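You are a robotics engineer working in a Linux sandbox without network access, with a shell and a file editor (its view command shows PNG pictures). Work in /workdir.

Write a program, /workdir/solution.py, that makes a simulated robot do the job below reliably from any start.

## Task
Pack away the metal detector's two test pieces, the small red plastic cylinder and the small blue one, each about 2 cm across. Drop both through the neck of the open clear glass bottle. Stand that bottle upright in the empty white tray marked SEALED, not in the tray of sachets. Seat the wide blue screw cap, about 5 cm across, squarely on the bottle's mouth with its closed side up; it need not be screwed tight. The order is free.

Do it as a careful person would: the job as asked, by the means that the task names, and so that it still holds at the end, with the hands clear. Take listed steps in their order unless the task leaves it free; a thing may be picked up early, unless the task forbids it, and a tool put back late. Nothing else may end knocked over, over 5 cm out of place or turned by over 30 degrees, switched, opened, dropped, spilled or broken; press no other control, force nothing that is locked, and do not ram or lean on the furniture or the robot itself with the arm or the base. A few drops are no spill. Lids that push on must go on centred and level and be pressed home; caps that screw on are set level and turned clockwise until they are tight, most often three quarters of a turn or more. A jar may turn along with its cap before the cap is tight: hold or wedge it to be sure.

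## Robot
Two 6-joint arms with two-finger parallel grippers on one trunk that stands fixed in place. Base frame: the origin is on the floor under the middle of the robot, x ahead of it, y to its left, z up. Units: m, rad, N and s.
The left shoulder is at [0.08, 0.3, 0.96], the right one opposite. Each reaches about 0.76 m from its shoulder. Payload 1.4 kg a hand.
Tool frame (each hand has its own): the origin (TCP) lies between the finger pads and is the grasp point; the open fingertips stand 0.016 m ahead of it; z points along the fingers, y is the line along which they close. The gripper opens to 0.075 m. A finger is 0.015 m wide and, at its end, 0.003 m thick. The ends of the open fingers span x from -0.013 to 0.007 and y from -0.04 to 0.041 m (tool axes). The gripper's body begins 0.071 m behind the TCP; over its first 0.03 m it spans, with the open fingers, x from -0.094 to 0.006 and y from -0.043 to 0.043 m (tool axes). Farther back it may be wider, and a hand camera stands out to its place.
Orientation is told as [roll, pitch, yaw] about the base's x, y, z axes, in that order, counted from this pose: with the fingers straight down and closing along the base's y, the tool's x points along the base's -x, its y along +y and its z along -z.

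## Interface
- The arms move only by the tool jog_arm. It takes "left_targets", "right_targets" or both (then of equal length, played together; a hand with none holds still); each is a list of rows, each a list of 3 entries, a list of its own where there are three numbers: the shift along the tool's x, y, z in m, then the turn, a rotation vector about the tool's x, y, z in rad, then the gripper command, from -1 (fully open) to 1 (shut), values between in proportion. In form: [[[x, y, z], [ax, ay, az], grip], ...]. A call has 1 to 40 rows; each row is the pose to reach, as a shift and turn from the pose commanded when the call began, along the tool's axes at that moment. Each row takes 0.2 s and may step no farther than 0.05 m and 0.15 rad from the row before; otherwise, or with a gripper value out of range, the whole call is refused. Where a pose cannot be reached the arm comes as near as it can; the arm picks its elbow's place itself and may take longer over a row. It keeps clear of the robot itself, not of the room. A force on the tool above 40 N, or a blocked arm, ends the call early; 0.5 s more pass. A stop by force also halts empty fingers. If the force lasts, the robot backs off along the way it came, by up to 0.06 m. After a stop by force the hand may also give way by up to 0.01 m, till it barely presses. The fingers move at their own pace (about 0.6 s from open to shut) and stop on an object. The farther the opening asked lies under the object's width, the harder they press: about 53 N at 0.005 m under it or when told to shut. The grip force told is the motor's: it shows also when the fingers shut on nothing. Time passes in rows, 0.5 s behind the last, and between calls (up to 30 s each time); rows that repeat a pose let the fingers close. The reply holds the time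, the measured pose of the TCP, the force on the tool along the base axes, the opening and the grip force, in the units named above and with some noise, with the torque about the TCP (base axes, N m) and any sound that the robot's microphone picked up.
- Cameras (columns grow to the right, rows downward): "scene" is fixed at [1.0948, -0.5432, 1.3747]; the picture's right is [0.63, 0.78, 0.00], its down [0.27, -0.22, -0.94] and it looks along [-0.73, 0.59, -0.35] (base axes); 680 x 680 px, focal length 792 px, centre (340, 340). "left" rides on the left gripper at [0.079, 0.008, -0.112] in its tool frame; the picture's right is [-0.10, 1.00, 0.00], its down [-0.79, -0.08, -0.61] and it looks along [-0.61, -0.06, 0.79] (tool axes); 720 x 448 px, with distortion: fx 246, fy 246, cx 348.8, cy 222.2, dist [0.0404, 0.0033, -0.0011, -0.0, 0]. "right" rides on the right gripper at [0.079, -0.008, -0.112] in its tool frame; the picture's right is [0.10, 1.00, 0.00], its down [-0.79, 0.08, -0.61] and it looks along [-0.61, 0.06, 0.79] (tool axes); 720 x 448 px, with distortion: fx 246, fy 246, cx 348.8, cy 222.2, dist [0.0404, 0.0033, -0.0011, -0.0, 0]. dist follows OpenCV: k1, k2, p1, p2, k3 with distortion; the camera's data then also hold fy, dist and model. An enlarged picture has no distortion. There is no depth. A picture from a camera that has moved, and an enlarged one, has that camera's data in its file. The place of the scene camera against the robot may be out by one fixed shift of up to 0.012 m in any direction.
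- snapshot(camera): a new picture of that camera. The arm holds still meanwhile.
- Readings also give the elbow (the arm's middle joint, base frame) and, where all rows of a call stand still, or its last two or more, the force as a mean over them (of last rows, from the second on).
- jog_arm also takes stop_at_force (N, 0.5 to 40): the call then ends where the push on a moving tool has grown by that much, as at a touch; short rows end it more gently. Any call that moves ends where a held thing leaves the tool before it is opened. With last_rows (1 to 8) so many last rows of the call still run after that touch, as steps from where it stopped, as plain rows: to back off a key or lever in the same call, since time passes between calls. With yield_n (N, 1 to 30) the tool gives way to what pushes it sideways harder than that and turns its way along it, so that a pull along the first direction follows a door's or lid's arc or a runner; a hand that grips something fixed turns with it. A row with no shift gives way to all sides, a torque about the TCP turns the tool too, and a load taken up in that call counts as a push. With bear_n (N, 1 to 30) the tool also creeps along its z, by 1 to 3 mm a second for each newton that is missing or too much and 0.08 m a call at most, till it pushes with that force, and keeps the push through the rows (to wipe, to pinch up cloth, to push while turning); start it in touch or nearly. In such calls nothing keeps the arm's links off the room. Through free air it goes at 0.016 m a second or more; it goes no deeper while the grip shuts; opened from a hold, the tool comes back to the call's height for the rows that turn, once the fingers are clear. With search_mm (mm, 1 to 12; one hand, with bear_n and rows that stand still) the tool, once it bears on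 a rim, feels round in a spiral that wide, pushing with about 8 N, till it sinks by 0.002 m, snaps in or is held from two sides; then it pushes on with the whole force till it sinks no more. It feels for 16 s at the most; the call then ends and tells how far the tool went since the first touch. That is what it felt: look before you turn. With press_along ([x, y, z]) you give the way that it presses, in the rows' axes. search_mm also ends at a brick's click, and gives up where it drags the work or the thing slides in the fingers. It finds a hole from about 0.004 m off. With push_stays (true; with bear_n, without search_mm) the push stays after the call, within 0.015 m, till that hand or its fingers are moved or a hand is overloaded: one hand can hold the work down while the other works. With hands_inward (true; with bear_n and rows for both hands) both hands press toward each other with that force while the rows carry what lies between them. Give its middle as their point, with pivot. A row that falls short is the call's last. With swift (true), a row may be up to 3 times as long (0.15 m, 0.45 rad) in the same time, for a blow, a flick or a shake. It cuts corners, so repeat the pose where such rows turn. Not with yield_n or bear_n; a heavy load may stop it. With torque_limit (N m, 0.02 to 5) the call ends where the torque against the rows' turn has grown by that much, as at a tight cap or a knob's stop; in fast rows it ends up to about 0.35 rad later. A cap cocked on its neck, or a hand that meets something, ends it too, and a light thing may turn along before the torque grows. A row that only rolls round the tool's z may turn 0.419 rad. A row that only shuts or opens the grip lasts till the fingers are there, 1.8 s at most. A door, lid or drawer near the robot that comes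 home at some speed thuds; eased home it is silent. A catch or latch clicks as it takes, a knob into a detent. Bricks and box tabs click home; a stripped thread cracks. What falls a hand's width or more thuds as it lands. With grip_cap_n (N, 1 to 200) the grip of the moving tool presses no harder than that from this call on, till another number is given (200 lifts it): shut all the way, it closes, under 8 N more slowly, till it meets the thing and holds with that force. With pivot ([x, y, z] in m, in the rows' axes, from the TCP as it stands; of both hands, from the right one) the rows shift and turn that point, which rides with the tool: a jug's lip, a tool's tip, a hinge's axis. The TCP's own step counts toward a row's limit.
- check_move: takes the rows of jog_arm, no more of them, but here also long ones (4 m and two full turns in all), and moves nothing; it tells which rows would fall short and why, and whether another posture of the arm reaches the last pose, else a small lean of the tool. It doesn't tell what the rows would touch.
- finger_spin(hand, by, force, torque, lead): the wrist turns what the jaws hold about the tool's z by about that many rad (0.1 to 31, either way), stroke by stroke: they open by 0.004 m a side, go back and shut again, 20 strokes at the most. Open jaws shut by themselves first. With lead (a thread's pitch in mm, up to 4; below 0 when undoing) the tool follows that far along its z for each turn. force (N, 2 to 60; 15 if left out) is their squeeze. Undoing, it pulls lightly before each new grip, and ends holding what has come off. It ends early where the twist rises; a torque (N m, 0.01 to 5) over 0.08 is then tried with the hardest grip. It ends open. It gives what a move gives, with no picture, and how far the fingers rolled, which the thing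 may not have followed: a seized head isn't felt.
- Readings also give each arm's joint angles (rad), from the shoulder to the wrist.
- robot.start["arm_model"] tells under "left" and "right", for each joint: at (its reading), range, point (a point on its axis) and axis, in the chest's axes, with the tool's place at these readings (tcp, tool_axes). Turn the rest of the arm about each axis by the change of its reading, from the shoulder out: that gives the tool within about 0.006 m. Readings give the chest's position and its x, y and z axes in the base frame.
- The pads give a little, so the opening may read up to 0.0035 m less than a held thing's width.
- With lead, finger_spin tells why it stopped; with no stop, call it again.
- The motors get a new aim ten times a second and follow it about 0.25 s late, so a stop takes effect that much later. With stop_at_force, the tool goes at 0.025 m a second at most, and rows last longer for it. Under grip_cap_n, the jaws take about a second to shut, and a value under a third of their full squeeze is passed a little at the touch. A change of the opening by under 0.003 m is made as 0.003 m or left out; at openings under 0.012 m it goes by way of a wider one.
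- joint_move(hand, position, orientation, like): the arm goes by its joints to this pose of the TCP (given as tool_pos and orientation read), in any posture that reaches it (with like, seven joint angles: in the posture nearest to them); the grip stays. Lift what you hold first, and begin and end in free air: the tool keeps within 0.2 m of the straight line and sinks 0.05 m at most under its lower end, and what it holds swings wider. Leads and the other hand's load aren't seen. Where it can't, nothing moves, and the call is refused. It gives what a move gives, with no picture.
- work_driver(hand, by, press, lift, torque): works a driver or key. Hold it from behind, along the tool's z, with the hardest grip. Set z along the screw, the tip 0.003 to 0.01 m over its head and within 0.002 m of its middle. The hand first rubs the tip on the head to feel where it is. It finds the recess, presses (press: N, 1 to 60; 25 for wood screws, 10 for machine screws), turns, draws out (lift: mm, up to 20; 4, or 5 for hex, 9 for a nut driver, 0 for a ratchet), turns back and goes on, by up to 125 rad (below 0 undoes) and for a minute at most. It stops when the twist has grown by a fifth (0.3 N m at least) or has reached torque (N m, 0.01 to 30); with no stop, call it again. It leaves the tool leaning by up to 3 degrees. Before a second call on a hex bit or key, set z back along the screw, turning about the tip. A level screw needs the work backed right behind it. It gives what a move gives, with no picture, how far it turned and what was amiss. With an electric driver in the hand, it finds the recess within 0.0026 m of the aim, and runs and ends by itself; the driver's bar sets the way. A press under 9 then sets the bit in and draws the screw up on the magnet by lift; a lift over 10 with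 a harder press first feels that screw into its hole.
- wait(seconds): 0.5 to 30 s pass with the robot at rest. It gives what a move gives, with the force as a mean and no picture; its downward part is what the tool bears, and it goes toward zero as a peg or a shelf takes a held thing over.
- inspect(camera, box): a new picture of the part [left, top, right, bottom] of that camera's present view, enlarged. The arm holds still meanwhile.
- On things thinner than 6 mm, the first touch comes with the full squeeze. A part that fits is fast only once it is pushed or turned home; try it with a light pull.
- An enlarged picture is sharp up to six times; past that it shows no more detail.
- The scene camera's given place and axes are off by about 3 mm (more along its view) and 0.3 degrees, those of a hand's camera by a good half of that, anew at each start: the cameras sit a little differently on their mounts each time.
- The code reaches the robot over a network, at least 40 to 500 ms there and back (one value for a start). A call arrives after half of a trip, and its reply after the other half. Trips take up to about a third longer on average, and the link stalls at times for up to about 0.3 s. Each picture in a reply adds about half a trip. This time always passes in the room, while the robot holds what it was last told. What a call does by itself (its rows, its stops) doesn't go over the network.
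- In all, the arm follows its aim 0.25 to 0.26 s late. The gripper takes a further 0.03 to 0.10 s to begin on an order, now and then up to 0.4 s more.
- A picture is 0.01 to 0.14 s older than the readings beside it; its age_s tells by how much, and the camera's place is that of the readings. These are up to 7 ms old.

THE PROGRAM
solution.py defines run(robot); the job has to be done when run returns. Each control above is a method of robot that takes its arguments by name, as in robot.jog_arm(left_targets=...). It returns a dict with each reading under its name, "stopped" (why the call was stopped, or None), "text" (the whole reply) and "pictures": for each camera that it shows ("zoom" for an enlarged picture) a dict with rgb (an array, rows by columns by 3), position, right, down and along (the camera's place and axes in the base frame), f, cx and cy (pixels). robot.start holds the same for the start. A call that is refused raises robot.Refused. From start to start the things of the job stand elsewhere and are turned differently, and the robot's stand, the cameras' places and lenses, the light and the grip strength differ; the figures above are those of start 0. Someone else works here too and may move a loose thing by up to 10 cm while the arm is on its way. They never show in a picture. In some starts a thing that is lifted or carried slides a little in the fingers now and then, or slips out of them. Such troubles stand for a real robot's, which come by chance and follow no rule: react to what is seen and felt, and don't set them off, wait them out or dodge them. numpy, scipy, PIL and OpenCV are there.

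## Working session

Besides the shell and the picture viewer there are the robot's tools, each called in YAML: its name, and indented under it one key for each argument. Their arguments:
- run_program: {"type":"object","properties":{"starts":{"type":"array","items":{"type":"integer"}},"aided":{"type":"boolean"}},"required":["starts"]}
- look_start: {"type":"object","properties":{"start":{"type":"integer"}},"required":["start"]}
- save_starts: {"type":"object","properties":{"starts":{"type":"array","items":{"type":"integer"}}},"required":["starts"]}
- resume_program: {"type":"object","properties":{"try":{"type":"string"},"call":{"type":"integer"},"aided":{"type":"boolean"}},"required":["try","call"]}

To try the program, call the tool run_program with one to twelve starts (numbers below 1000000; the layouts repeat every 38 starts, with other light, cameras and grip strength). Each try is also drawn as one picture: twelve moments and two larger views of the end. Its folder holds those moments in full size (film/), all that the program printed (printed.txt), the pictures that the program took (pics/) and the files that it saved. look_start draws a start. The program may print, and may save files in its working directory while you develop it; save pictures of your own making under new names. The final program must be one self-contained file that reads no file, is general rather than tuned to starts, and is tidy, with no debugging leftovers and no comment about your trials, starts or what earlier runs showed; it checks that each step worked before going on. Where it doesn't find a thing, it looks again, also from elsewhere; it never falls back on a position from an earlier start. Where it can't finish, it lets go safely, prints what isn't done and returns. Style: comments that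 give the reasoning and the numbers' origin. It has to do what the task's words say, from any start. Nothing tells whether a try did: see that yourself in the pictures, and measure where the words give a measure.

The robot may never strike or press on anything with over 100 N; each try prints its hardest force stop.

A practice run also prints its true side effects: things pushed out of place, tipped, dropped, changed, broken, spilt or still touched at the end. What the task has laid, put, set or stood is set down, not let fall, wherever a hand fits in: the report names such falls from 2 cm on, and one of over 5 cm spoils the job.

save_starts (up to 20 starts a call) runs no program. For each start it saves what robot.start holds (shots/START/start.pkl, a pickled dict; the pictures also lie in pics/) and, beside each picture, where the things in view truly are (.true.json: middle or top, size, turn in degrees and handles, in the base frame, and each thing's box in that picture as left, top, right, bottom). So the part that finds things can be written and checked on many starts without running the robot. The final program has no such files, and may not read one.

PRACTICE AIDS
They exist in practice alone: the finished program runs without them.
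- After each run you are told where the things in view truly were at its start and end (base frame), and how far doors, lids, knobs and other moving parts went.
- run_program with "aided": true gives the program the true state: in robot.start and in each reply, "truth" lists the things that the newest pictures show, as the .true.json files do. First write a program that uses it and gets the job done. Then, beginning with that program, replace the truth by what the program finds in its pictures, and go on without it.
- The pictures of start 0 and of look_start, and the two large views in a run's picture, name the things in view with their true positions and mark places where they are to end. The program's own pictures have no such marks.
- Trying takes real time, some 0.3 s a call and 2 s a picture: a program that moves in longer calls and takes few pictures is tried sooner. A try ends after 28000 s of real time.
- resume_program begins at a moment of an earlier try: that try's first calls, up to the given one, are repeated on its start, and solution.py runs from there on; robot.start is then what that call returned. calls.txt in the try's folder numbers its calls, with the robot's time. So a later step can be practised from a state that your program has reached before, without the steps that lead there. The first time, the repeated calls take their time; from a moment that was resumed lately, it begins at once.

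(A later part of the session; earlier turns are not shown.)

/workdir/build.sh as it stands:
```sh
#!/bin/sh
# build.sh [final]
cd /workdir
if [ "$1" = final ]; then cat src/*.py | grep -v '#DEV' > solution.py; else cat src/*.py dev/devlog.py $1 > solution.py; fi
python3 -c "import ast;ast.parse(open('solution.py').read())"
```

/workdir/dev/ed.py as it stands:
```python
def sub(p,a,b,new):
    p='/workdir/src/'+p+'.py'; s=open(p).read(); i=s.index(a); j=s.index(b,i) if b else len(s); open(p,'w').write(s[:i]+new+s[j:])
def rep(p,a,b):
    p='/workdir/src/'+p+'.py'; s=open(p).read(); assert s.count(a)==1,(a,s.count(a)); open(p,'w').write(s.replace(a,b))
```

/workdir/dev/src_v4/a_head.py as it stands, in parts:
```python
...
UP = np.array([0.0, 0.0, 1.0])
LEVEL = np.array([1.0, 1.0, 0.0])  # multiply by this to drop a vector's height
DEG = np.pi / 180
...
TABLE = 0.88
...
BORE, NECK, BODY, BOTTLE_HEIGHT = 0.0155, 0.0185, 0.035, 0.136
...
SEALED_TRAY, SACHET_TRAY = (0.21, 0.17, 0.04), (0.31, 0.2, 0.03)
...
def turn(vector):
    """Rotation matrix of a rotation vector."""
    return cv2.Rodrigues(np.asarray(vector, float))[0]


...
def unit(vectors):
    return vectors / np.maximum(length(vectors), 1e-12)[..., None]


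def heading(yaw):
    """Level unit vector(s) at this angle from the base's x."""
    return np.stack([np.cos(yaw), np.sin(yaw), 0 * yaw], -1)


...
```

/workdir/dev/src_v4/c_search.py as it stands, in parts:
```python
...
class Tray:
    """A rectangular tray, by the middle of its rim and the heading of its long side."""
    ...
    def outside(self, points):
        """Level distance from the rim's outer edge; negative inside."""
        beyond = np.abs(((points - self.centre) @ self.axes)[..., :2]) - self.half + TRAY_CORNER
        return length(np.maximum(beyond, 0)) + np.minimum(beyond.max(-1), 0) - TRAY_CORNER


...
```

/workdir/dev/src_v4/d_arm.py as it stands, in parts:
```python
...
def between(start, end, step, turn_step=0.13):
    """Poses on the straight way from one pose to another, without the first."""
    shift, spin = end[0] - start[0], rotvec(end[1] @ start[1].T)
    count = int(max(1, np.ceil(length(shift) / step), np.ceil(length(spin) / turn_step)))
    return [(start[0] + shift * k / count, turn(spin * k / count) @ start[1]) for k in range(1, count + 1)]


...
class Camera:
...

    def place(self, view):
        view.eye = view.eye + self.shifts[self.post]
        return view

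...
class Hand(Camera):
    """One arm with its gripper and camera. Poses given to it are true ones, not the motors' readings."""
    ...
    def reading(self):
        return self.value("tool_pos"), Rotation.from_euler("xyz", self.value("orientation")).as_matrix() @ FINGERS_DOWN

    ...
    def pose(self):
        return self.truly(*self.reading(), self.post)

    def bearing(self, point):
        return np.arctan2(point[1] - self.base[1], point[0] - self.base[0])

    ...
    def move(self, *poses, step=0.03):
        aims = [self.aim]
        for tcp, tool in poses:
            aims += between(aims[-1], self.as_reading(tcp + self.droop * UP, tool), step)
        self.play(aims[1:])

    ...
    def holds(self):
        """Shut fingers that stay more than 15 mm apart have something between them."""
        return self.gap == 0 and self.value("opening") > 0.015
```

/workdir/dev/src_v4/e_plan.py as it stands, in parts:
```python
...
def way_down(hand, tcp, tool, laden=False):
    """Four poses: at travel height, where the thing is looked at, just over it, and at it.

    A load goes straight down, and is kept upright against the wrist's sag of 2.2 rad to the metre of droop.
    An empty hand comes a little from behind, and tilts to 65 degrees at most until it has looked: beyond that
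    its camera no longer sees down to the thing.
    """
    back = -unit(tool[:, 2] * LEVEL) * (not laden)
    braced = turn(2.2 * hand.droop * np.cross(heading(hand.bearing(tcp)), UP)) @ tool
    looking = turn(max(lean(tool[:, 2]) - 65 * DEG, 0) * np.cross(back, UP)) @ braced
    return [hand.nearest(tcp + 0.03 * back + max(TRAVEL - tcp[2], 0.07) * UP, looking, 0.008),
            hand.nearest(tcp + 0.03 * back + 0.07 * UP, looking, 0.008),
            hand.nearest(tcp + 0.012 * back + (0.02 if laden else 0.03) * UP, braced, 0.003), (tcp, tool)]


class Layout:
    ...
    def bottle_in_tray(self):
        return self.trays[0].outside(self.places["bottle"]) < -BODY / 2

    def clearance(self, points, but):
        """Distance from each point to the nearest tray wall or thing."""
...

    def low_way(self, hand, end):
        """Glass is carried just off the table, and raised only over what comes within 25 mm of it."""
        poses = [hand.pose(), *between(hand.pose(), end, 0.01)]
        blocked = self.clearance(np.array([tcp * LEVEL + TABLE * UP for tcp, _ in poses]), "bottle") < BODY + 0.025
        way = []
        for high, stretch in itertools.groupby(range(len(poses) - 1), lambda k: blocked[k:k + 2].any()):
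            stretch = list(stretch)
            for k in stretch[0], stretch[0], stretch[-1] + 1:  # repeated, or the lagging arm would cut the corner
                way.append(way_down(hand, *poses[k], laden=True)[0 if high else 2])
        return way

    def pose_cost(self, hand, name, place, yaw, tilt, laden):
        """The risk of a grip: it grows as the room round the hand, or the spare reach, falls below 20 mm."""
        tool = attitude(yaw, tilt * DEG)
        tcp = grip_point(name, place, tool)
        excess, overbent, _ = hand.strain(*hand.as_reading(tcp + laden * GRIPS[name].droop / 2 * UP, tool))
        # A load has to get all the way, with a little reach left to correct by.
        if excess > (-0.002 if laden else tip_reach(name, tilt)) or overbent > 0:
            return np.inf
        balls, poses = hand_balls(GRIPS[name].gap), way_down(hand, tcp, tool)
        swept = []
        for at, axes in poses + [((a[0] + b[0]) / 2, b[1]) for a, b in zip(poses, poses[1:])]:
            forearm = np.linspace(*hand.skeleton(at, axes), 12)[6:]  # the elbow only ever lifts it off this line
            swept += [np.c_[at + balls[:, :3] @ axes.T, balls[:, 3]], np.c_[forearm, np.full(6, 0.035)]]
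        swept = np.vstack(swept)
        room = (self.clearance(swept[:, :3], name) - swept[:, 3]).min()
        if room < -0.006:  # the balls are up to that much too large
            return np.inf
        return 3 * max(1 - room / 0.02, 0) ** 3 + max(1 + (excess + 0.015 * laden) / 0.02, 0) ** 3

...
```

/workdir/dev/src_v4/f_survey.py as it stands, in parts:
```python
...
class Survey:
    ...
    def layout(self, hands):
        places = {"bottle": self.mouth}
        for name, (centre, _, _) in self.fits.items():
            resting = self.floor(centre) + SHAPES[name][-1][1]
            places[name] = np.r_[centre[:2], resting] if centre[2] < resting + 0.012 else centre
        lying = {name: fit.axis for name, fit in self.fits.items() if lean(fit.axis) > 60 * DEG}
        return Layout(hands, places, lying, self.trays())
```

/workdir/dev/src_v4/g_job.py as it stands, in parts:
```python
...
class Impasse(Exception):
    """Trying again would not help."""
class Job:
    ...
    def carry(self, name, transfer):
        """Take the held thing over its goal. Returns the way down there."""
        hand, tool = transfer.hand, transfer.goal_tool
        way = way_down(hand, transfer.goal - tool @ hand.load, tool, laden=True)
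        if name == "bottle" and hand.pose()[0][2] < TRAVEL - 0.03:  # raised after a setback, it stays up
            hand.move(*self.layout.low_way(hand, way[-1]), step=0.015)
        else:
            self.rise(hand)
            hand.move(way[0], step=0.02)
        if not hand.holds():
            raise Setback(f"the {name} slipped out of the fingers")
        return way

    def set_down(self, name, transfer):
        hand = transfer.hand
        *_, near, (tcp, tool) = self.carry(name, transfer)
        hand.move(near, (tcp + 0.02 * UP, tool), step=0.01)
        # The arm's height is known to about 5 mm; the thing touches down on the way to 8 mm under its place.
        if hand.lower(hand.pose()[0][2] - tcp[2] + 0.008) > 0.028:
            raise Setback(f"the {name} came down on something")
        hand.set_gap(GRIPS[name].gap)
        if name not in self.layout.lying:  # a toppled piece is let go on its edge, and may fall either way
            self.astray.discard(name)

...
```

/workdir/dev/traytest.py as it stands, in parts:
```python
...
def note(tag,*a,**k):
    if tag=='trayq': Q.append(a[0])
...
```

View /workdir/dev/v.jpg

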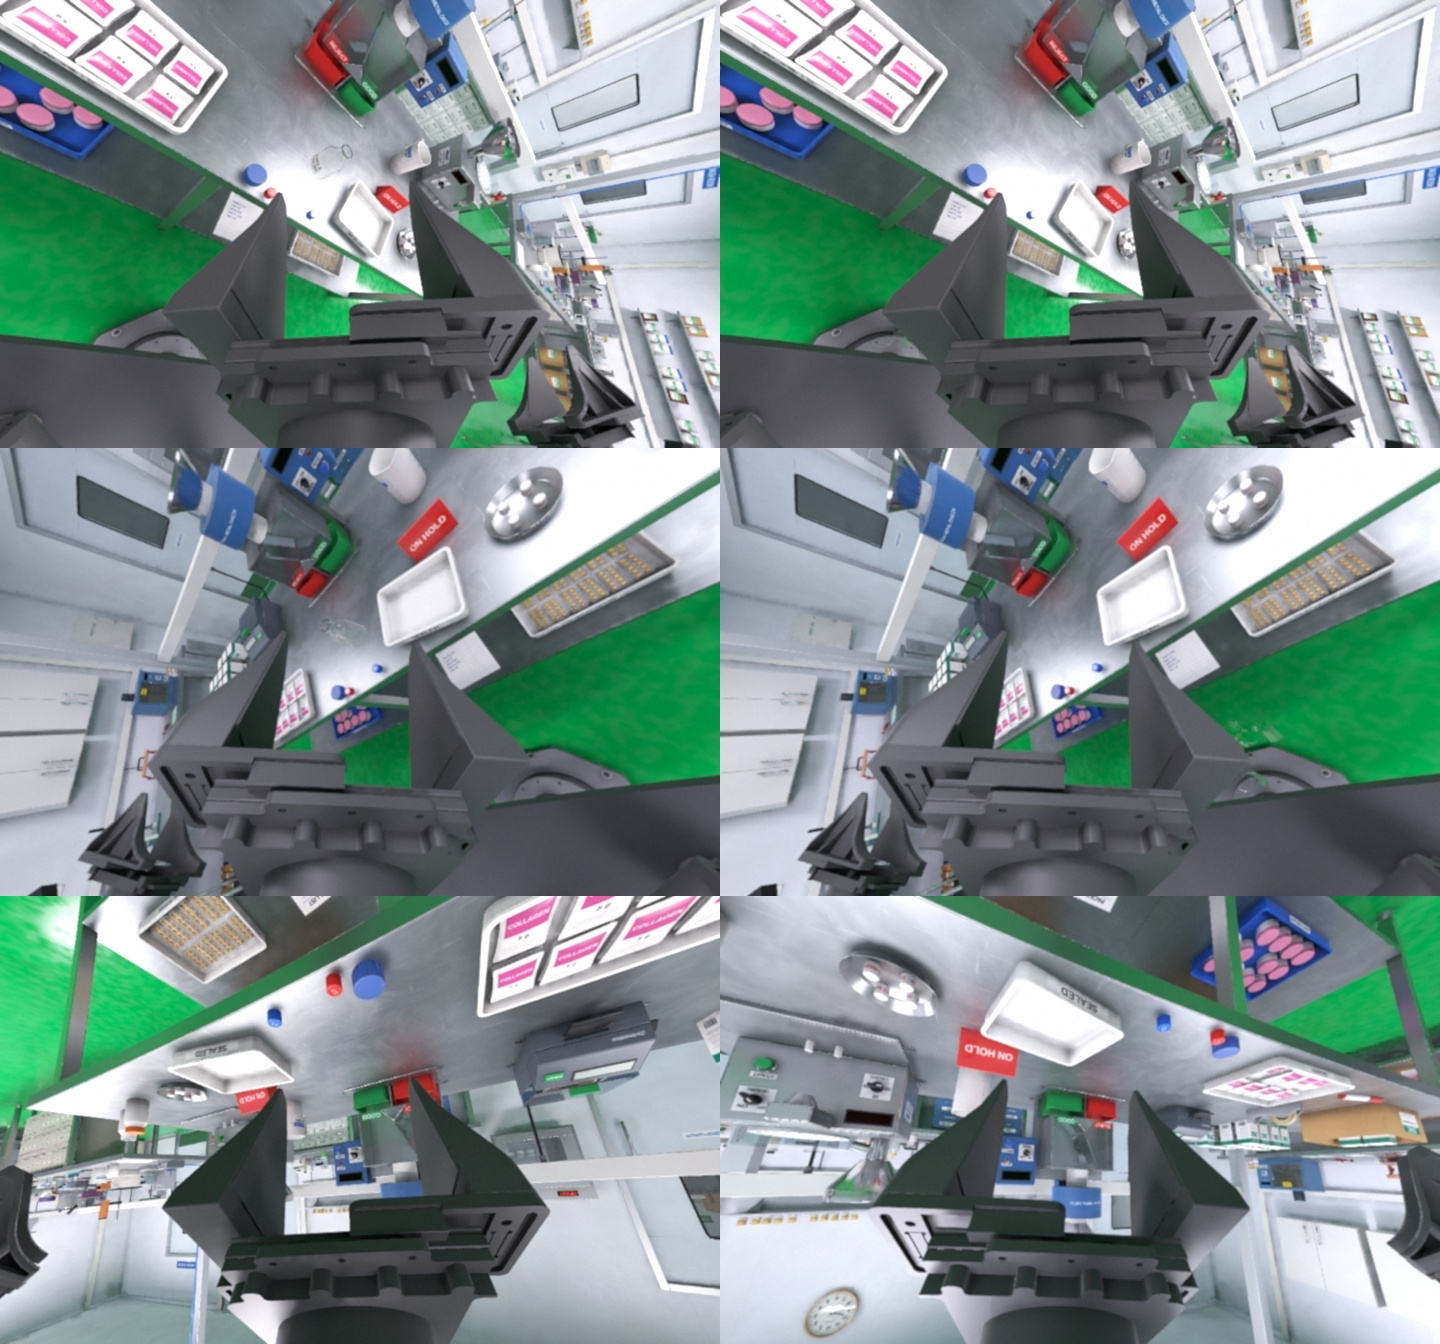

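```bash
cd /workdir && for d in runs/03[0-9]_start* runs/041*; do [ -f $d/notes.txt ] && n=$(grep 'TRUE tray' $d/notes.txt | grep ' 0.900)' | wc -l) && [ $n -gt 1 ] && echo $d && grep -E 'TRUE tray.* 0.900\)| plan ' $d/notes.txt | cut -c1-70; done | head -70
cat > /tmp/probe.py <<'E'
import numpy as np
from scipy.spatial.transform import Rotation
def run(robot):
    s=robot.start
    print({k:s[k] for k in s if k.startswith('right_')})
    r=robot.snapshot(camera='scene')
    print([(t['name'],t['centre'],t['tilt']) for t in r['truth'] if t['name'] in('tray','lab bottle')])
    print(r['text'][:900])
    robot.snapshot(camera='right')
    t=[t for t in r['truth'] if t['name']=='lab bottle'][0]
    l,tp,rr,b=t['box']; cx=(l+rr)/2
    robot.inspect(camera='scene',box=[cx-110,tp-90,cx+110,tp+130])
E
cp solution.py dev/final_v4.py; cp /tmp/probe.py solution.py
```

```text
(no output)
```

resume_program:
  try: "042_start30"
  call: 45
  aided: true

```text
start 30: the program crashed; ended at 60 s after 2 calls; force stops 0; side effects: lab bottle/cap lies loose on lab bottle, it isn't pressed or screwed on; lab bottle is still touched; picture: runs/043_start30/film.png
truly, at the start (base frame, m): test piece middle [0.535, 0.028, 0.891], turned -66.0 degrees; lab bottle middle [0.673, 0.061, 0.948], turned -150.0 degrees; test piece middle [0.524, 0.152, 0.891], turned 93.0 degrees; tray middle [0.617, -0.156, 0.9], turned -102.0 degrees; cap middle [0.542, 0.2, 0.893], turned 90.0 degrees; powder sachet middle [0.577, 0.467, 0.896], turned 87.0 degrees; desiccant canister middle [0.629, -0.381, 0.894], turned 80.0 degrees; desiccant canister middle [0.628, -0.422, 0.894], turned -72.0 degrees; desiccant dish middle [0.65, -0.4, 0.891], turned 90.0 degrees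; desiccant canister middle [0.671, -0.381, 0.894], turned 66.0 degrees; powder sachet middle [0.577, 0.534, 0.888], turned 93.0 degrees; powder sachet middle [0.577, 0.534, 0.896], turned 90.0 degrees; tray middle [0.62, 0.5, 0.895], turned -90.0 degrees; desiccant canister middle [0.671, -0.421, 0.894], turned -154.0 degrees; powder sachet middle [0.665, 0.465, 0.888], turned 89.0 degrees; powder sachet middle [0.665, 0.465, 0.896], turned 90.0 degrees
truly, at the end (base frame, m): test piece middle [0.535, 0.028, 0.891], turned -66.0 degrees; lab bottle middle [0.673, 0.061, 0.948], turned -150.0 degrees; test piece middle [0.524, 0.152, 0.891], turned 93.0 degrees; tray middle [0.617, -0.156, 0.9], turned -102.0 degrees; cap middle [0.542, 0.2, 0.893], turned 90.0 degrees; status sign middle [0.762, -0.25, 0.917], turned 90.0 degrees; cup middle [1.032, 0.028, 0.918], turned -90.0 degrees; metal detector reject flap middle [1.037, 0.124, 1.069], turned to -0.0 degrees (shut 0.0, open 50.0); cup middle [1.032, 0.172, 0.918], turned -90.0 degrees; metal detector main switch middle [1.049, -0.078, 1.095], turned to 0.0 degrees (shut 0.0, open 90.0); powder sachet middle [0.665, 0.465, 0.896], turned 90.0 degrees; powder sachet middle [0.665, 0.465, 0.888], turned 89.0 degrees; powder sachet middle [0.577, 0.467, 0.896], turned 87.0 degrees; metal detector reset button middle [1.053, -0.14, 1.07], slid to -0.0 (shut 0.0, open 0.003); top-up jug middle [0.97, -0.27, 0.945], turned 180.0 degrees
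truly, parts that move: metal detector reject flap turns from 0 (shut) to 50 (open) degrees: -0 at the start, -0 to -0 on the way, -0 at the end; metal detector main switch turns from 0 (shut) to 90 (open) degrees: 0 at the start, 0 to 0 on the way, 0 at the end; metal detector reset button slides from 0 (shut) to 3 (open) mm: -0 at the start, -0 to -0 on the way, -0 at the end
{'right_tool_pos': [0.6793, 0.0607, 1.0082], 'right_orientation': [-0.131, -1.347, 0.656], 'right_force': [2.5, 1.7, 0.7], 'right_torque': [-0.06, 0.05, 0.04], 'right_opening': 0.0369, 'right_grasp_force': 56.0, 'right_joint angles': [0.531, 0.984, 0.0, 0.834, -0.026, 1.581, -0.028], 'right_elbow': [0.2671, -0.178, 1.1059]}
[('lab bottle', [0.673, 0.061, 0.948], 0), ('tray', [0.617, -0.156, 0.9], 0)]
taken
Traceback (most recent call last):
  File "solution.py", line 11, in run
    l,tp,rr,b=t['box']; cx=(l+rr)/2
              ~^^^^^^^
KeyError: 'box'
```

```bash
cd /workdir && grep -h 'TRUE tray' runs/031_start*/notes.txt | head -20
```

```text
7 t16   TRUE tray (0.498 -0.136 0.900) 0
71 t91   TRUE tray (0.520 0.450 0.895) 0
7 t16   TRUE tray (0.515 -0.107 0.900) 0
157 t186   TRUE tray (0.520 0.550 0.895) 0
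7 t17   TRUE tray (0.494 -0.157 0.900) 0
162 t225   TRUE tray (0.520 0.550 0.895) 0
7 t17   TRUE tray (0.545 -0.142 0.900) 0
24 t33   TRUE tray (0.570 0.400 0.895) 0
7 t18   TRUE tray (0.599 -0.236 0.900) 0
25 t39   TRUE tray (0.620 0.450 0.895) 0
7 t17   TRUE tray (0.570 -0.189 0.900) 0
24 t37   TRUE tray (0.570 0.450 0.895) 0
7 t17   TRUE tray (0.481 -0.251 0.900) 0
156 t213   TRUE tray (0.520 0.450 0.895) 0
7 t16   TRUE tray (0.478 -0.184 0.900) 0
71 t87   TRUE tray (0.520 0.450 0.895) 0
7 t18   TRUE tray (0.577 -0.287 0.900) 0
72 t105   TRUE tray (0.620 0.400 0.895) 0
7 t16   TRUE tray (0.559 -0.027 0.900) 0
23 t32   TRUE tray (0.620 0.500 0.895) 0
```

```bash
cd /workdir && cat > dev/t_rows.py <<'E'

_ne=Job.next_errand
def ne(self):
    if self.layout.bottle_in_tray(): raise Impasse('test')
    return _ne(self)
Job.next_errand=ne
_play=Hand.play
def show(self):
    r=self.robot.r.snapshot(camera='scene')
    b=[t for t in r['truth'] if t['name']=='lab bottle']; t=[t for t in r['truth'] if t['name']=='tray' and t['centre'][1]<0.3]
    if b and t:
        b,t=b[0],t[0]; T=Tray(SEALED_TRAY,np.array(t['centre']),t['yaw']*DEG,1)
        note('ROW','aim',self.aim[0],'read',self.reading()[0],'bottle',np.array(b['centre']),'tilt',b['tilt'],'foot %.0f'%((b['foot_top_z'][0]-TABLE)*1e3),'out %.0f'%(T.outside(np.array(b['centre']))*1e3),t['centre'][:2],t['yaw'])
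def play(self,aims,**k):
    if not self.holds(): return _play(self,aims,**k)
    aims=list(aims)
    for i in range(0,len(aims),2):
        _play(self,aims[i:i+2],**k); show(self)
Hand.play=play
E
./build.sh dev/t_rows.py
```

```text
(no output)
```

run_program:
  starts: [28,30,31]
  aided: true

```text
start 28: the program ran to its end; ended at 149 s after 127 calls; force stops 0; side effects: lab bottle/cap lies loose on lab bottle, it isn't pressed or screwed on; picture: runs/044_start28/film.png
truly, at the start (base frame, m): test piece middle [0.61, -0.161, 0.891], turned 131.0 degrees; lab bottle middle [0.623, -0.062, 0.948], turned 100.0 degrees; test piece middle [0.551, -0.076, 0.891], turned -9.0 degrees; tray middle [0.632, -0.32, 0.9], turned 86.0 degrees; cap middle [0.58, 0.033, 0.893], turned 90.0 degrees; powder sachet middle [0.579, 0.296, 0.888], turned 89.0 degrees; powder sachet middle [0.577, 0.367, 0.888], turned 88.0 degrees; powder sachet middle [0.577, 0.367, 0.896], turned 87.0 degrees; powder sachet middle [0.577, 0.434, 0.888], turned 93.0 degrees; powder sachet middle [0.577, 0.434, 0.896], turned 90.0 degrees; tray middle [0.62, 0.4, 0.895], turned -90.0 degrees; powder sachet middle [0.664, 0.296, 0.896], turned 92.0 degrees; powder sachet middle [0.576, 0.503, 0.888], turned 91.0 degrees; powder sachet middle [0.665, 0.365, 0.888], turned 89.0 degrees; powder sachet middle [0.665, 0.365, 0.896], turned 90.0 degrees; desiccant canister middle [0.629, -0.481, 0.894], turned 80.0 degrees
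truly, at the end (base frame, m): test piece middle [0.61, -0.161, 0.891], turned 131.0 degrees; lab bottle middle [0.603, -0.316, 0.952], turned 75.0 degrees; test piece middle [0.551, -0.076, 0.891], turned -9.0 degrees; tray middle [0.632, -0.32, 0.9], turned 86.0 degrees; cap middle [0.58, 0.033, 0.893], turned 90.0 degrees
truly, parts that move: metal detector reject flap turns from 0 (shut) to 50 (open) degrees: -0 at the start, -0 to -0 on the way, -0 at the end; metal detector main switch turns from 0 (shut) to 90 (open) degrees: 0 at the start, 0 to 0 on the way, 0 at the end; metal detector reset button slides from 0 (shut) to 3 (open) mm: -0 at the start, -0 to -0 on the way, -0 at the end
Giving up: test.
Not done: the red piece is not in the bottle; the blue piece is not in the bottle; the cap is not seated.

start 30: the program ran to its end; ended at 130 s after 122 calls; force stops 0; side effects: lab bottle/cap lies loose on lab bottle, it isn't pressed or screwed on; picture: runs/044_start30/film.png
truly, at the start (base frame, m): test piece middle [0.535, 0.028, 0.891], turned -66.0 degrees; lab bottle middle [0.673, 0.061, 0.948], turned -150.0 degrees; test piece middle [0.524, 0.152, 0.891], turned 93.0 degrees; tray middle [0.617, -0.156, 0.9], turned -102.0 degrees; cap middle [0.542, 0.2, 0.893], turned 90.0 degrees; powder sachet middle [0.577, 0.467, 0.896], turned 87.0 degrees; desiccant canister middle [0.629, -0.381, 0.894], turned 80.0 degrees; desiccant canister middle [0.628, -0.422, 0.894], turned -72.0 degrees; desiccant dish middle [0.65, -0.4, 0.891], turned 90.0 degrees; desiccant canister middle [0.671, -0.381, 0.894], turned 66.0 degrees; powder sachet middle [0.577, 0.534, 0.888], turned 93.0 degrees; powder sachet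 middle [0.577, 0.534, 0.896], turned 90.0 degrees; tray middle [0.62, 0.5, 0.895], turned -90.0 degrees; desiccant canister middle [0.671, -0.421, 0.894], turned -154.0 degrees; powder sachet middle [0.665, 0.465, 0.888], turned 89.0 degrees; powder sachet middle [0.665, 0.465, 0.896], turned 90.0 degrees
truly, at the end (base frame, m): test piece middle [0.535, 0.028, 0.891], turned -66.0 degrees; lab bottle middle [0.608, -0.181, 0.952], turned -168.0 degrees; test piece middle [0.524, 0.152, 0.891], turned 93.0 degrees; tray middle [0.617, -0.156, 0.9], turned -102.0 degrees; cap middle [0.542, 0.2, 0.893], turned 90.0 degrees
truly, parts that move: metal detector reject flap turns from 0 (shut) to 50 (open) degrees: -0 at the start, -0 to -0 on the way, -0 at the end; metal detector main switch turns from 0 (shut) to 90 (open) degrees: 0 at the start, 0 to 0 on the way, 0 at the end; metal detector reset button slides from 0 (shut) to 3 (open) mm: -0 at the start, -0 to -0 on the way, -0 at the end
Giving up: test.
Not done: the red piece is not in the bottle; the blue piece is not in the bottle; the cap is not seated.

start 31: the program ran to its end; ended at 132 s after 140 calls; force stops 0; side effects: lab bottle/cap lies loose on lab bottle, it isn't pressed or screwed on; picture: runs/044_start31/film.png
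truly, at the start (base frame, m): test piece middle [0.568, -0.133, 0.891], turned 159.0 degrees; lab bottle middle [0.741, -0.056, 0.948], turned 144.0 degrees; test piece middle [0.549, -0.04, 0.891], turned -166.0 degrees; tray middle [0.66, -0.278, 0.9], turned -85.0 degrees; cap middle [0.58, 0.043, 0.893], turned 90.0 degrees; powder sachet middle [0.579, 0.296, 0.888], turned 89.0 degrees; powder sachet middle [0.577, 0.367, 0.888], turned 88.0 degrees; powder sachet middle [0.577, 0.367, 0.896], turned 87.0 degrees; powder sachet middle [0.577, 0.434, 0.888], turned 93.0 degrees; powder sachet middle [0.577, 0.434, 0.896], turned 90.0 degrees; tray middle [0.62, 0.4, 0.895], turned -90.0 degrees; powder sachet middle [0.664, 0.296, 0.896], turned 92.0 degrees; powder sachet middle [0.576, 0.503, 0.888], turned 91.0 degrees; powder sachet middle [0.665, 0.365, 0.888], turned 89.0 degrees; powder sachet middle [0.665, 0.365, 0.896], turned 90.0 degrees; desiccant canister middle [0.629, -0.481, 0.894], turned 80.0 degrees
truly, at the end (base frame, m): test piece middle [0.568, -0.133, 0.891], turned 159.0 degrees; lab bottle middle [0.626, -0.28, 0.952], turned 126.0 degrees; test piece middle [0.549, -0.04, 0.891], turned -166.0 degrees; tray middle [0.659, -0.278, 0.9], turned -85.0 degrees; cap middle [0.58, 0.043, 0.893], turned 90.0 degrees
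truly, parts that move: metal detector reject flap turns from 0 (shut) to 50 (open) degrees: -0 at the start, -0 to -0 on the way, -0 at the end; metal detector main switch turns from 0 (shut) to 90 (open) degrees: 0 at the start, 0 to 0 on the way, 0 at the end; metal detector reset button slides from 0 (shut) to 3 (open) mm: -0 at the start, -0 to -0 on the way, -0 at the end
Giving up: test.
Not done: the red piece is not in the bottle; the blue piece is not in the bottle; the cap is not seated.
```

```bash
cd /workdir && for s in 31 30 28; do echo == $s; grep -E 'ROW| plan | tray \[|grip bottle|excess' runs/044_start$s/notes.txt | cut -d' ' -f3- | sed 's/ROW //' | cut -c1-150; done
```

```text
== 31
plan bottle True right 78 0.953 [0.636,-0.279,1.02]
excess -19.196
aim [0.745,-0.056,1.013] read [0.744,-0.055,1.017] bottle [0.742,-0.056,0.948] tilt 0 foot 0 out 113 (0.660 -0.278) -85.000
aim [0.745,-0.056,1.013] read [0.744,-0.055,1.017] bottle [0.742,-0.056,0.948] tilt 0 foot 0 out 113 (0.660 -0.278) -85.000
grip bottle 0.036 [1.161,0.97,1.259] [0.9,3.8,-2.9]
tray [0.66,-0.277,0.92] [0.66,-0.277,0.92]
aim [0.745,-0.055,1.037] read [0.744,-0.055,1.019] bottle [0.741,-0.056,0.948] tilt 0 foot 0 out 113 (0.660 -0.278) -85.000
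aim [0.744,-0.055,1.061] read [0.741,-0.055,1.029] bottle [0.738,-0.058,0.958] tilt 1 foot 9 out 111 (0.660 -0.278) -85.000
aim [0.744,-0.055,1.073] read [0.741,-0.056,1.042] bottle [0.739,-0.057,0.971] tilt 0 foot 23 out 112 (0.660 -0.278) -85.000
aim [0.732,-0.081,1.074] read [0.729,-0.079,1.024] bottle [0.724,-0.082,0.953] tilt 2 foot 3 out 86 (0.660 -0.278) -85.000
aim [0.719,-0.107,1.074] read [0.719,-0.106,1.032] bottle [0.714,-0.108,0.961] tilt 2 foot 12 out 60 (0.660 -0.278) -85.000
aim [0.719,-0.107,1.1] read [0.719,-0.107,1.055] bottle [0.715,-0.108,0.984] tilt 1 foot 35 out 60 (0.660 -0.278) -85.000
aim [0.719,-0.107,1.125] read [0.719,-0.107,1.096] bottle [0.717,-0.107,1.027] tilt 0 foot 78 out 61 (0.660 -0.278) -85.000
aim [0.713,-0.12,1.125] read [0.715,-0.117,1.082] bottle [0.71,-0.117,1.011] tilt 2 foot 61 out 51 (0.660 -0.278) -85.000
aim [0.701,-0.146,1.125] read [0.702,-0.143,1.086] bottle [0.697,-0.144,1.015] tilt 2 foot 65 out 25 (0.660 -0.278) -85.000
aim [0.689,-0.171,1.126] read [0.69,-0.169,1.086] bottle [0.685,-0.169,1.017] tilt 2 foot 67 out 1 (0.660 -0.278) -85.000
aim [0.677,-0.196,1.126] read [0.678,-0.195,1.089] bottle [0.672,-0.195,1.019] tilt 2 foot 70 out -23 (0.660 -0.278) -85.000
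aim [0.665,-0.222,1.126] read [0.666,-0.22,1.09] bottle [0.66,-0.219,1.021] tilt 2 foot 71 out -46 (0.660 -0.278) -85.000
aim [0.653,-0.247,1.127] read [0.654,-0.246,1.09] bottle [0.648,-0.244,1.021] tilt 2 foot 72 out -70 (0.660 -0.278) -85.000
aim [0.653,-0.247,1.102] read [0.652,-0.246,1.071] bottle [0.647,-0.245,1.003] tilt 1 foot 54 out -71 (0.660 -0.278) -85.000
aim [0.653,-0.247,1.077] read [0.649,-0.246,1.056] bottle [0.645,-0.245,0.988] tilt 1 foot 40 out -71 (0.660 -0.278) -85.000
aim [0.649,-0.256,1.077] read [0.646,-0.254,1.045] bottle [0.641,-0.252,0.976] tilt 1 foot 27 out -68 (0.660 -0.278) -85.000
aim [0.645,-0.265,1.089] read [0.642,-0.264,1.048] bottle [0.636,-0.263,0.98] tilt 2 foot 30 out -62 (0.660 -0.278) -85.000
aim [0.645,-0.265,1.114] read [0.644,-0.264,1.076] bottle [0.638,-0.263,1.008] tilt 2 foot 58 out -64 (0.660 -0.278) -85.000
aim [0.645,-0.265,1.127] read [0.644,-0.264,1.085] bottle [0.638,-0.263,1.016] tilt 2 foot 67 out -64 (0.660 -0.278) -85.000
aim [0.636,-0.282,1.127] read [0.637,-0.281,1.096] bottle [0.632,-0.279,1.028] tilt 1 foot 79 out -57 (0.660 -0.278) -85.000
aim [0.636,-0.282,1.111] read [0.635,-0.281,1.081] bottle [0.629,-0.28,1.013] tilt 1 foot 64 out -54 (0.660 -0.278) -85.000
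aim [0.636,-0.282,1.094] read [0.633,-0.281,1.07] bottle [0.628,-0.28,1.002] tilt 1 foot 53 out -53 (0.660 -0.278) -85.000
aim [0.636,-0.282,1.077] read [0.631,-0.281,1.059] bottle [0.627,-0.28,0.991] tilt 1 foot 43 out -52 (0.660 -0.278) -85.000
aim [0.636,-0.282,1.077] read [0.629,-0.282,1.051] bottle [0.62,-0.28,0.985] tilt 5 foot 33 out -45 (0.660 -0.278) -85.000
aim [0.636,-0.282,1.072] read [0.63,-0.282,1.051] bottle [0.621,-0.281,0.984] tilt 5 foot 32 out -46 (0.660 -0.278) -85.000
aim [0.636,-0.282,1.067] read [0.631,-0.282,1.05] bottle [0.622,-0.281,0.983] tilt 4 foot 32 out -47 (0.660 -0.278) -85.000
aim [0.636,-0.282,1.062] read [0.631,-0.282,1.046] bottle [0.622,-0.281,0.979] tilt 4 foot 28 out -47 (0.660 -0.278) -85.000
aim [0.636,-0.282,1.057] read [0.631,-0.281,1.04] bottle [0.622,-0.281,0.974] tilt 4 foot 22 out -47 (0.660 -0.278) -85.000
aim [0.636,-0.282,1.052] read [0.631,-0.282,1.036] bottle [0.622,-0.281,0.969] tilt 4 foot 18 out -47 (0.660 -0.278) -85.000
aim [0.636,-0.282,1.047] read [0.631,-0.282,1.03] bottle [0.622,-0.281,0.963] tilt 4 foot 12 out -47 (0.660 -0.278) -85.000
aim [0.636,-0.282,1.042] read [0.631,-0.282,1.025] bottle [0.622,-0.281,0.958] tilt 4 foot 7 out -48 (0.659 -0.278) -85.000
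aim [0.636,-0.282,1.037] read [0.631,-0.282,1.02] bottle [0.622,-0.281,0.954] tilt 4 foot 2 out -48 (0.659 -0.278) -85.000
aim [0.636,-0.282,1.032] read [0.632,-0.282,1.02] bottle [0.624,-0.281,0.954] tilt 4 foot 3 out -50 (0.659 -0.278) -85.000
aim [0.636,-0.282,1.027] read [0.633,-0.282,1.02] bottle [0.626,-0.281,0.953] tilt 3 foot 3 out -52 (0.659 -0.278) -85.000
aim [0.636,-0.282,1.022] read [0.634,-0.282,1.019] bottle [0.628,-0.281,0.953] tilt 2 foot 3 out -54 (0.659 -0.278) -85.000
== 30
plan bottle True right 78 0.656 [0.621,-0.182,1.02]
excess -24.528
aim [0.68,0.062,1.003] read [0.678,0.062,1.008] bottle [0.673,0.061,0.948] tilt 0 foot 0 out 119 (0.617 -0.156) -102.000
aim [0.68,0.062,1.003] read [0.678,0.062,1.008] bottle [0.673,0.061,0.948] tilt 0 foot 0 out 119 (0.617 -0.156) -102.000
grip bottle 0.0369 [-0.24,0.939,1.232] [2.0,-0.8,-2.3]
tray [0.626,-0.157,0.92] [0.626,-0.16,0.92]
aim [0.68,0.062,1.028] read [0.678,0.061,1.01] bottle [0.671,0.06,0.948] tilt 1 foot 0 out 118 (0.617 -0.156) -102.000
aim [0.679,0.062,1.052] read [0.677,0.06,1.01] bottle [0.669,0.059,0.949] tilt 2 foot 0 out 116 (0.617 -0.156) -102.000
aim [0.678,0.062,1.064] read [0.676,0.06,1.017] bottle [0.668,0.059,0.955] tilt 2 foot 6 out 116 (0.617 -0.156) -102.000
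aim [0.672,0.034,1.065] read [0.669,0.034,1.023] bottle [0.662,0.033,0.96] tilt 2 foot 11 out 89 (0.617 -0.156) -102.000
aim [0.665,0.006,1.065] read [0.662,0.007,1.025] bottle [0.654,0.006,0.963] tilt 2 foot 14 out 61 (0.617 -0.156) -102.000
aim [0.665,0.006,1.091] read [0.662,0.007,1.044] bottle [0.655,0.006,0.983] tilt 2 foot 34 out 61 (0.617 -0.156) -102.000
aim [0.665,0.006,1.116] read [0.663,0.006,1.074] bottle [0.655,0.007,1.014] tilt 1 foot 65 out 62 (0.617 -0.156) -102.000
aim [0.661,-0.009,1.116] read [0.66,-0.006,1.077] bottle [0.652,-0.006,1.016] tilt 1 foot 67 out 49 (0.617 -0.156) -102.000
aim [0.654,-0.038,1.116] read [0.652,-0.036,1.078] bottle [0.644,-0.036,1.017] tilt 2 foot 68 out 18 (0.617 -0.156) -102.000
aim [0.647,-0.067,1.117] read [0.644,-0.066,1.079] bottle [0.637,-0.066,1.018] tilt 1 foot 69 out -13 (0.617 -0.156) -102.000
aim [0.64,-0.096,1.117] read [0.638,-0.094,1.081] bottle [0.63,-0.094,1.021] tilt 2 foot 72 out -42 (0.617 -0.156) -102.000
aim [0.633,-0.125,1.117] read [0.631,-0.123,1.081] bottle [0.624,-0.123,1.021] tilt 1 foot 72 out -71 (0.617 -0.156) -102.000
aim [0.633,-0.125,1.092] read [0.629,-0.124,1.06] bottle [0.622,-0.124,1.001] tilt 1 foot 53 out -73 (0.617 -0.156) -102.000
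aim [0.633,-0.125,1.067] read [0.627,-0.126,1.045] bottle [0.621,-0.125,0.987] tilt 0 foot 38 out -74 (0.617 -0.156) -102.000
aim [0.63,-0.139,1.068] read [0.626,-0.138,1.032] bottle [0.618,-0.138,0.972] tilt 1 foot 23 out -82 (0.617 -0.156) -102.000
aim [0.623,-0.167,1.068] read [0.62,-0.166,1.034] bottle [0.613,-0.166,0.975] tilt 1 foot 26 out -83 (0.617 -0.156) -102.000
aim [0.619,-0.181,1.068] read [0.617,-0.181,1.036] bottle [0.61,-0.181,0.977] tilt 1 foot 28 out -79 (0.617 -0.156) -102.000
aim [0.619,-0.181,1.068] read [0.612,-0.182,1.032] bottle [0.601,-0.182,0.974] tilt 6 foot 23 out -75 (0.617 -0.156) -102.000
aim [0.619,-0.181,1.063] read [0.613,-0.182,1.033] bottle [0.602,-0.182,0.975] tilt 5 foot 24 out -76 (0.617 -0.156) -102.000
aim [0.619,-0.181,1.058] read [0.614,-0.182,1.035] bottle [0.603,-0.182,0.976] tilt 5 foot 25 out -77 (0.617 -0.156) -102.000
aim [0.619,-0.181,1.053] read [0.613,-0.182,1.03] bottle [0.602,-0.182,0.971] tilt 5 foot 21 out -76 (0.617 -0.156) -102.000
aim [0.619,-0.181,1.048] read [0.613,-0.182,1.028] bottle [0.603,-0.182,0.97] tilt 4 foot 20 out -77 (0.617 -0.156) -102.000
aim [0.619,-0.181,1.043] read [0.612,-0.182,1.025] bottle [0.602,-0.182,0.967] tilt 4 foot 16 out -76 (0.617 -0.156) -102.000
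aim [0.619,-0.181,1.038] read [0.612,-0.182,1.019] bottle [0.602,-0.182,0.961] tilt 4 foot 11 out -76 (0.617 -0.156) -102.000
aim [0.619,-0.181,1.033] read [0.611,-0.182,1.014] bottle [0.601,-0.182,0.956] tilt 4 foot 6 out -75 (0.617 -0.156) -102.000
aim [0.619,-0.181,1.028] read [0.612,-0.182,1.012] bottle [0.603,-0.182,0.954] tilt 4 foot 3 out -77 (0.617 -0.156) -102.000
aim [0.619,-0.181,1.023] read [0.613,-0.182,1.011] bottle [0.605,-0.182,0.953] tilt 3 foot 3 out -77 (0.617 -0.156) -102.000
aim [0.619,-0.181,1.018] read [0.615,-0.182,1.011] bottle [0.607,-0.181,0.953] tilt 2 foot 4 out -78 (0.617 -0.156) -102.000
aim [0.619,-0.181,1.013] read [0.616,-0.181,1.01] bottle [0.609,-0.181,0.953] tilt 1 foot 4 out -79 (0.617 -0.156) -102.000
== 28
plan bottle True right 54 0.300 [0.615,-0.321,1.02]
excess -39.209
aim [0.627,-0.06,1.002] read [0.626,-0.062,1.008] bottle [0.623,-0.061,0.948] tilt 0 foot 0 out 153 (0.632 -0.320) 86.000
aim [0.627,-0.06,1.002] read [0.626,-0.062,1.008] bottle [0.623,-0.061,0.948] tilt 0 foot 0 out 153 (0.632 -0.320) 86.000
grip bottle 0.0357 [-0.298,0.36,-0.291] [7.3,-1.0,-0.8]
tray [0.636,-0.323,0.92] [0.639,-0.323,0.92]
aim [0.627,-0.061,1.027] read [0.625,-0.062,1.01] bottle [0.621,-0.062,0.948] tilt 1 foot 0 out 152 (0.632 -0.320) 86.000
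aim [0.626,-0.061,1.052] read [0.621,-0.064,1.023] bottle [0.616,-0.064,0.962] tilt 1 foot 13 out 149 (0.632 -0.320) 86.000
aim [0.626,-0.062,1.064] read [0.622,-0.064,1.034] bottle [0.618,-0.063,0.972] tilt 0 foot 24 out 150 (0.632 -0.320) 86.000
aim [0.624,-0.091,1.065] read [0.619,-0.09,1.034] bottle [0.615,-0.088,0.972] tilt 1 foot 24 out 125 (0.632 -0.320) 86.000
aim [0.624,-0.091,1.091] read [0.618,-0.091,1.079] bottle [0.616,-0.087,1.018] tilt 2 foot 69 out 126 (0.632 -0.320) 86.000
aim [0.624,-0.091,1.117] read [0.618,-0.091,1.103] bottle [0.615,-0.088,1.043] tilt 2 foot 94 out 125 (0.632 -0.320) 86.000
aim [0.623,-0.106,1.117] read [0.619,-0.104,1.082] bottle [0.613,-0.102,1.021] tilt 1 foot 72 out 111 (0.632 -0.320) 86.000
aim [0.621,-0.134,1.118] read [0.616,-0.134,1.089] bottle [0.612,-0.132,1.027] tilt 1 foot 79 out 81 (0.632 -0.320) 86.000
aim [0.619,-0.163,1.118] read [0.615,-0.161,1.088] bottle [0.611,-0.16,1.027] tilt 1 foot 78 out 53 (0.632 -0.320) 86.000
aim [0.617,-0.192,1.118] read [0.614,-0.19,1.088] bottle [0.609,-0.188,1.027] tilt 1 foot 78 out 25 (0.632 -0.320) 86.000
aim [0.615,-0.22,1.118] read [0.611,-0.219,1.089] bottle [0.607,-0.217,1.027] tilt 1 foot 79 out -4 (0.632 -0.320) 86.000
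aim [0.613,-0.249,1.118] read [0.61,-0.248,1.091] bottle [0.606,-0.246,1.03] tilt 0 foot 82 out -33 (0.632 -0.320) 86.000
aim [0.611,-0.277,1.118] read [0.608,-0.277,1.092] bottle [0.604,-0.275,1.031] tilt 1 foot 83 out -54 (0.632 -0.320) 86.000
aim [0.609,-0.306,1.118] read [0.604,-0.305,1.091] bottle [0.6,-0.303,1.03] tilt 1 foot 81 out -52 (0.632 -0.320) 86.000
aim [0.608,-0.32,1.118] read [0.602,-0.318,1.092] bottle [0.598,-0.316,1.031] tilt 1 foot 83 out -51 (0.632 -0.320) 86.000
aim [0.608,-0.32,1.101] read [0.603,-0.319,1.075] bottle [0.598,-0.316,1.014] tilt 1 foot 65 out -51 (0.632 -0.320) 86.000
aim [0.608,-0.32,1.085] read [0.601,-0.32,1.057] bottle [0.597,-0.317,0.996] tilt 1 foot 48 out -50 (0.632 -0.320) 86.000
aim [0.608,-0.32,1.068] read [0.602,-0.32,1.041] bottle [0.597,-0.317,0.98] tilt 1 foot 32 out -50 (0.632 -0.320) 86.000
aim [0.608,-0.32,1.068] read [0.6,-0.32,1.056] bottle [0.593,-0.317,0.997] tilt 3 foot 47 out -46 (0.632 -0.320) 86.000
aim [0.608,-0.32,1.063] read [0.599,-0.32,1.055] bottle [0.593,-0.317,0.995] tilt 3 foot 45 out -46 (0.632 -0.320) 86.000
aim [0.608,-0.32,1.058] read [0.598,-0.318,1.046] bottle [0.591,-0.317,0.986] tilt 3 foot 36 out -44 (0.632 -0.320) 86.000
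aim [0.608,-0.32,1.053] read [0.6,-0.319,1.04] bottle [0.593,-0.317,0.98] tilt 3 foot 30 out -46 (0.632 -0.320) 86.000
aim [0.608,-0.32,1.048] read [0.6,-0.319,1.033] bottle [0.593,-0.317,0.973] tilt 3 foot 23 out -46 (0.632 -0.320) 86.000
aim [0.608,-0.32,1.043] read [0.6,-0.319,1.028] bottle [0.593,-0.317,0.967] tilt 3 foot 17 out -46 (0.632 -0.320) 86.000
aim [0.608,-0.32,1.038] read [0.6,-0.319,1.021] bottle [0.593,-0.317,0.961] tilt 3 foot 11 out -46 (0.632 -0.320) 86.000
aim [0.608,-0.32,1.033] read [0.6,-0.319,1.016] bottle [0.593,-0.317,0.956] tilt 4 foot 6 out -46 (0.632 -0.320) 86.000
aim [0.608,-0.32,1.028] read [0.602,-0.319,1.013] bottle [0.596,-0.317,0.953] tilt 3 foot 3 out -49 (0.632 -0.320) 86.000
aim [0.608,-0.32,1.023] read [0.604,-0.319,1.013] bottle [0.598,-0.317,0.953] tilt 2 foot 4 out -51 (0.632 -0.320) 86.000
aim [0.608,-0.32,1.018] read [0.606,-0.32,1.013] bottle [0.601,-0.317,0.953] tilt 1 foot 4 out -54 (0.632 -0.320) 86.000
aim [0.608,-0.32,1.013] read [0.608,-0.319,1.012] bottle [0.604,-0.317,0.952] tilt 1 foot 4 out -57 (0.632 -0.320) 86.000
```

```bash
cd /workdir && python3 - <<'E'
exec(open('dev/ed.py').read())
import inspect
print(open('dev/ed.py').read())
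E
```

```text
def sub(p,a,b,new):
    p='/workdir/src/'+p+'.py'; s=open(p).read(); i=s.index(a); j=s.index(b,i) if b else len(s); open(p,'w').write(s[:i]+new+s[j:])
def rep(p,a,b):
    p='/workdir/src/'+p+'.py'; s=open(p).read(); assert s.count(a)==1,(a,s.count(a)); open(p,'w').write(s.replace(a,b))
```

```bash
cd /workdir && python3 - <<'E'
exec(open('dev/ed.py').read())
rep('d_arm','''    def place(self, view):
        """Put a picture's camera''','''    def braced(self, tcp, tool, share=1.0):
        """Tool axes raised against this share of the wrist's sag, which is 2.2 rad to the metre of droop."""
        return turn(2.2 * share * self.droop * np.cross(heading(self.bearing(tcp)), UP)) @ tool

    def place(self, view):
        """Put a picture's camera''')
rep('e_plan','''    A load goes straight down, and is kept upright against the wrist's sag of 2.2 rad to the metre of droop.
    An empty hand comes a little from behind, and tilts to 65 degrees at most until it has looked: beyond that
    its camera no longer sees down to the thing.
''','''    A load goes straight down and is kept upright. An empty hand comes a little from behind, and tilts to
    65 degrees at most until it has looked: beyond that its camera no longer sees down to the thing.
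''')
rep('e_plan','''    back = -unit(tool[:, 2] * LEVEL) * (not laden)
    braced = turn(2.2 * hand.droop * np.cross(heading(hand.bearing(tcp)), UP)) @ tool
''','''    back, braced = -unit(tool[:, 2] * LEVEL) * (not laden), hand.braced(tcp, tool)
''')
sub('e_plan','    def low_way(','    def pose_cost(','''    def low_way(self, hand, end):
        """Glass is carried just off the table, where a slip would do it least harm. It is raised, 25 mm ahead, over
        what it would pass within the 16 mm that camera and arm may be out together."""
        poses = [hand.pose(), *between(hand.pose(), end, 0.01)]
        room = self.clearance(np.array([tcp * LEVEL + TABLE * UP for tcp, _ in poses]), "bottle") - BODY
        way = []
        for _, stretch in itertools.groupby(range(len(poses) - 1), lambda k: room[k:k + 2].min() < 0.025):
            stretch = list(stretch)
            for k in stretch[0], stretch[0], stretch[-1] + 1:  # repeated, or the lagging arm would cut the corner
                over, _, near, _ = way_down(hand, *poses[k], laden=True)
                way.append(over if room[stretch].min() < 0.016 else near)
        return way

''')
rep('g_job','''            hand.move(*self.layout.low_way(hand, way[-1]), step=0.015)''','''            hand.move(*self.layout.low_way(hand, way[-1]), step=0.02)''')
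rep('g_job','''        hand.move(near, (tcp + 0.02 * UP, tool), step=0.01)
''','''        # The wrist's sag goes as the weight is taken over. Half braced, the thing leans by 2 degrees at most.
        hand.move(near, (tcp + 0.02 * UP, hand.braced(tcp, tool, 0.5)), step=0.01)
''')
E
./build.sh dev/t_rows.py
```

```text
(no output)
```

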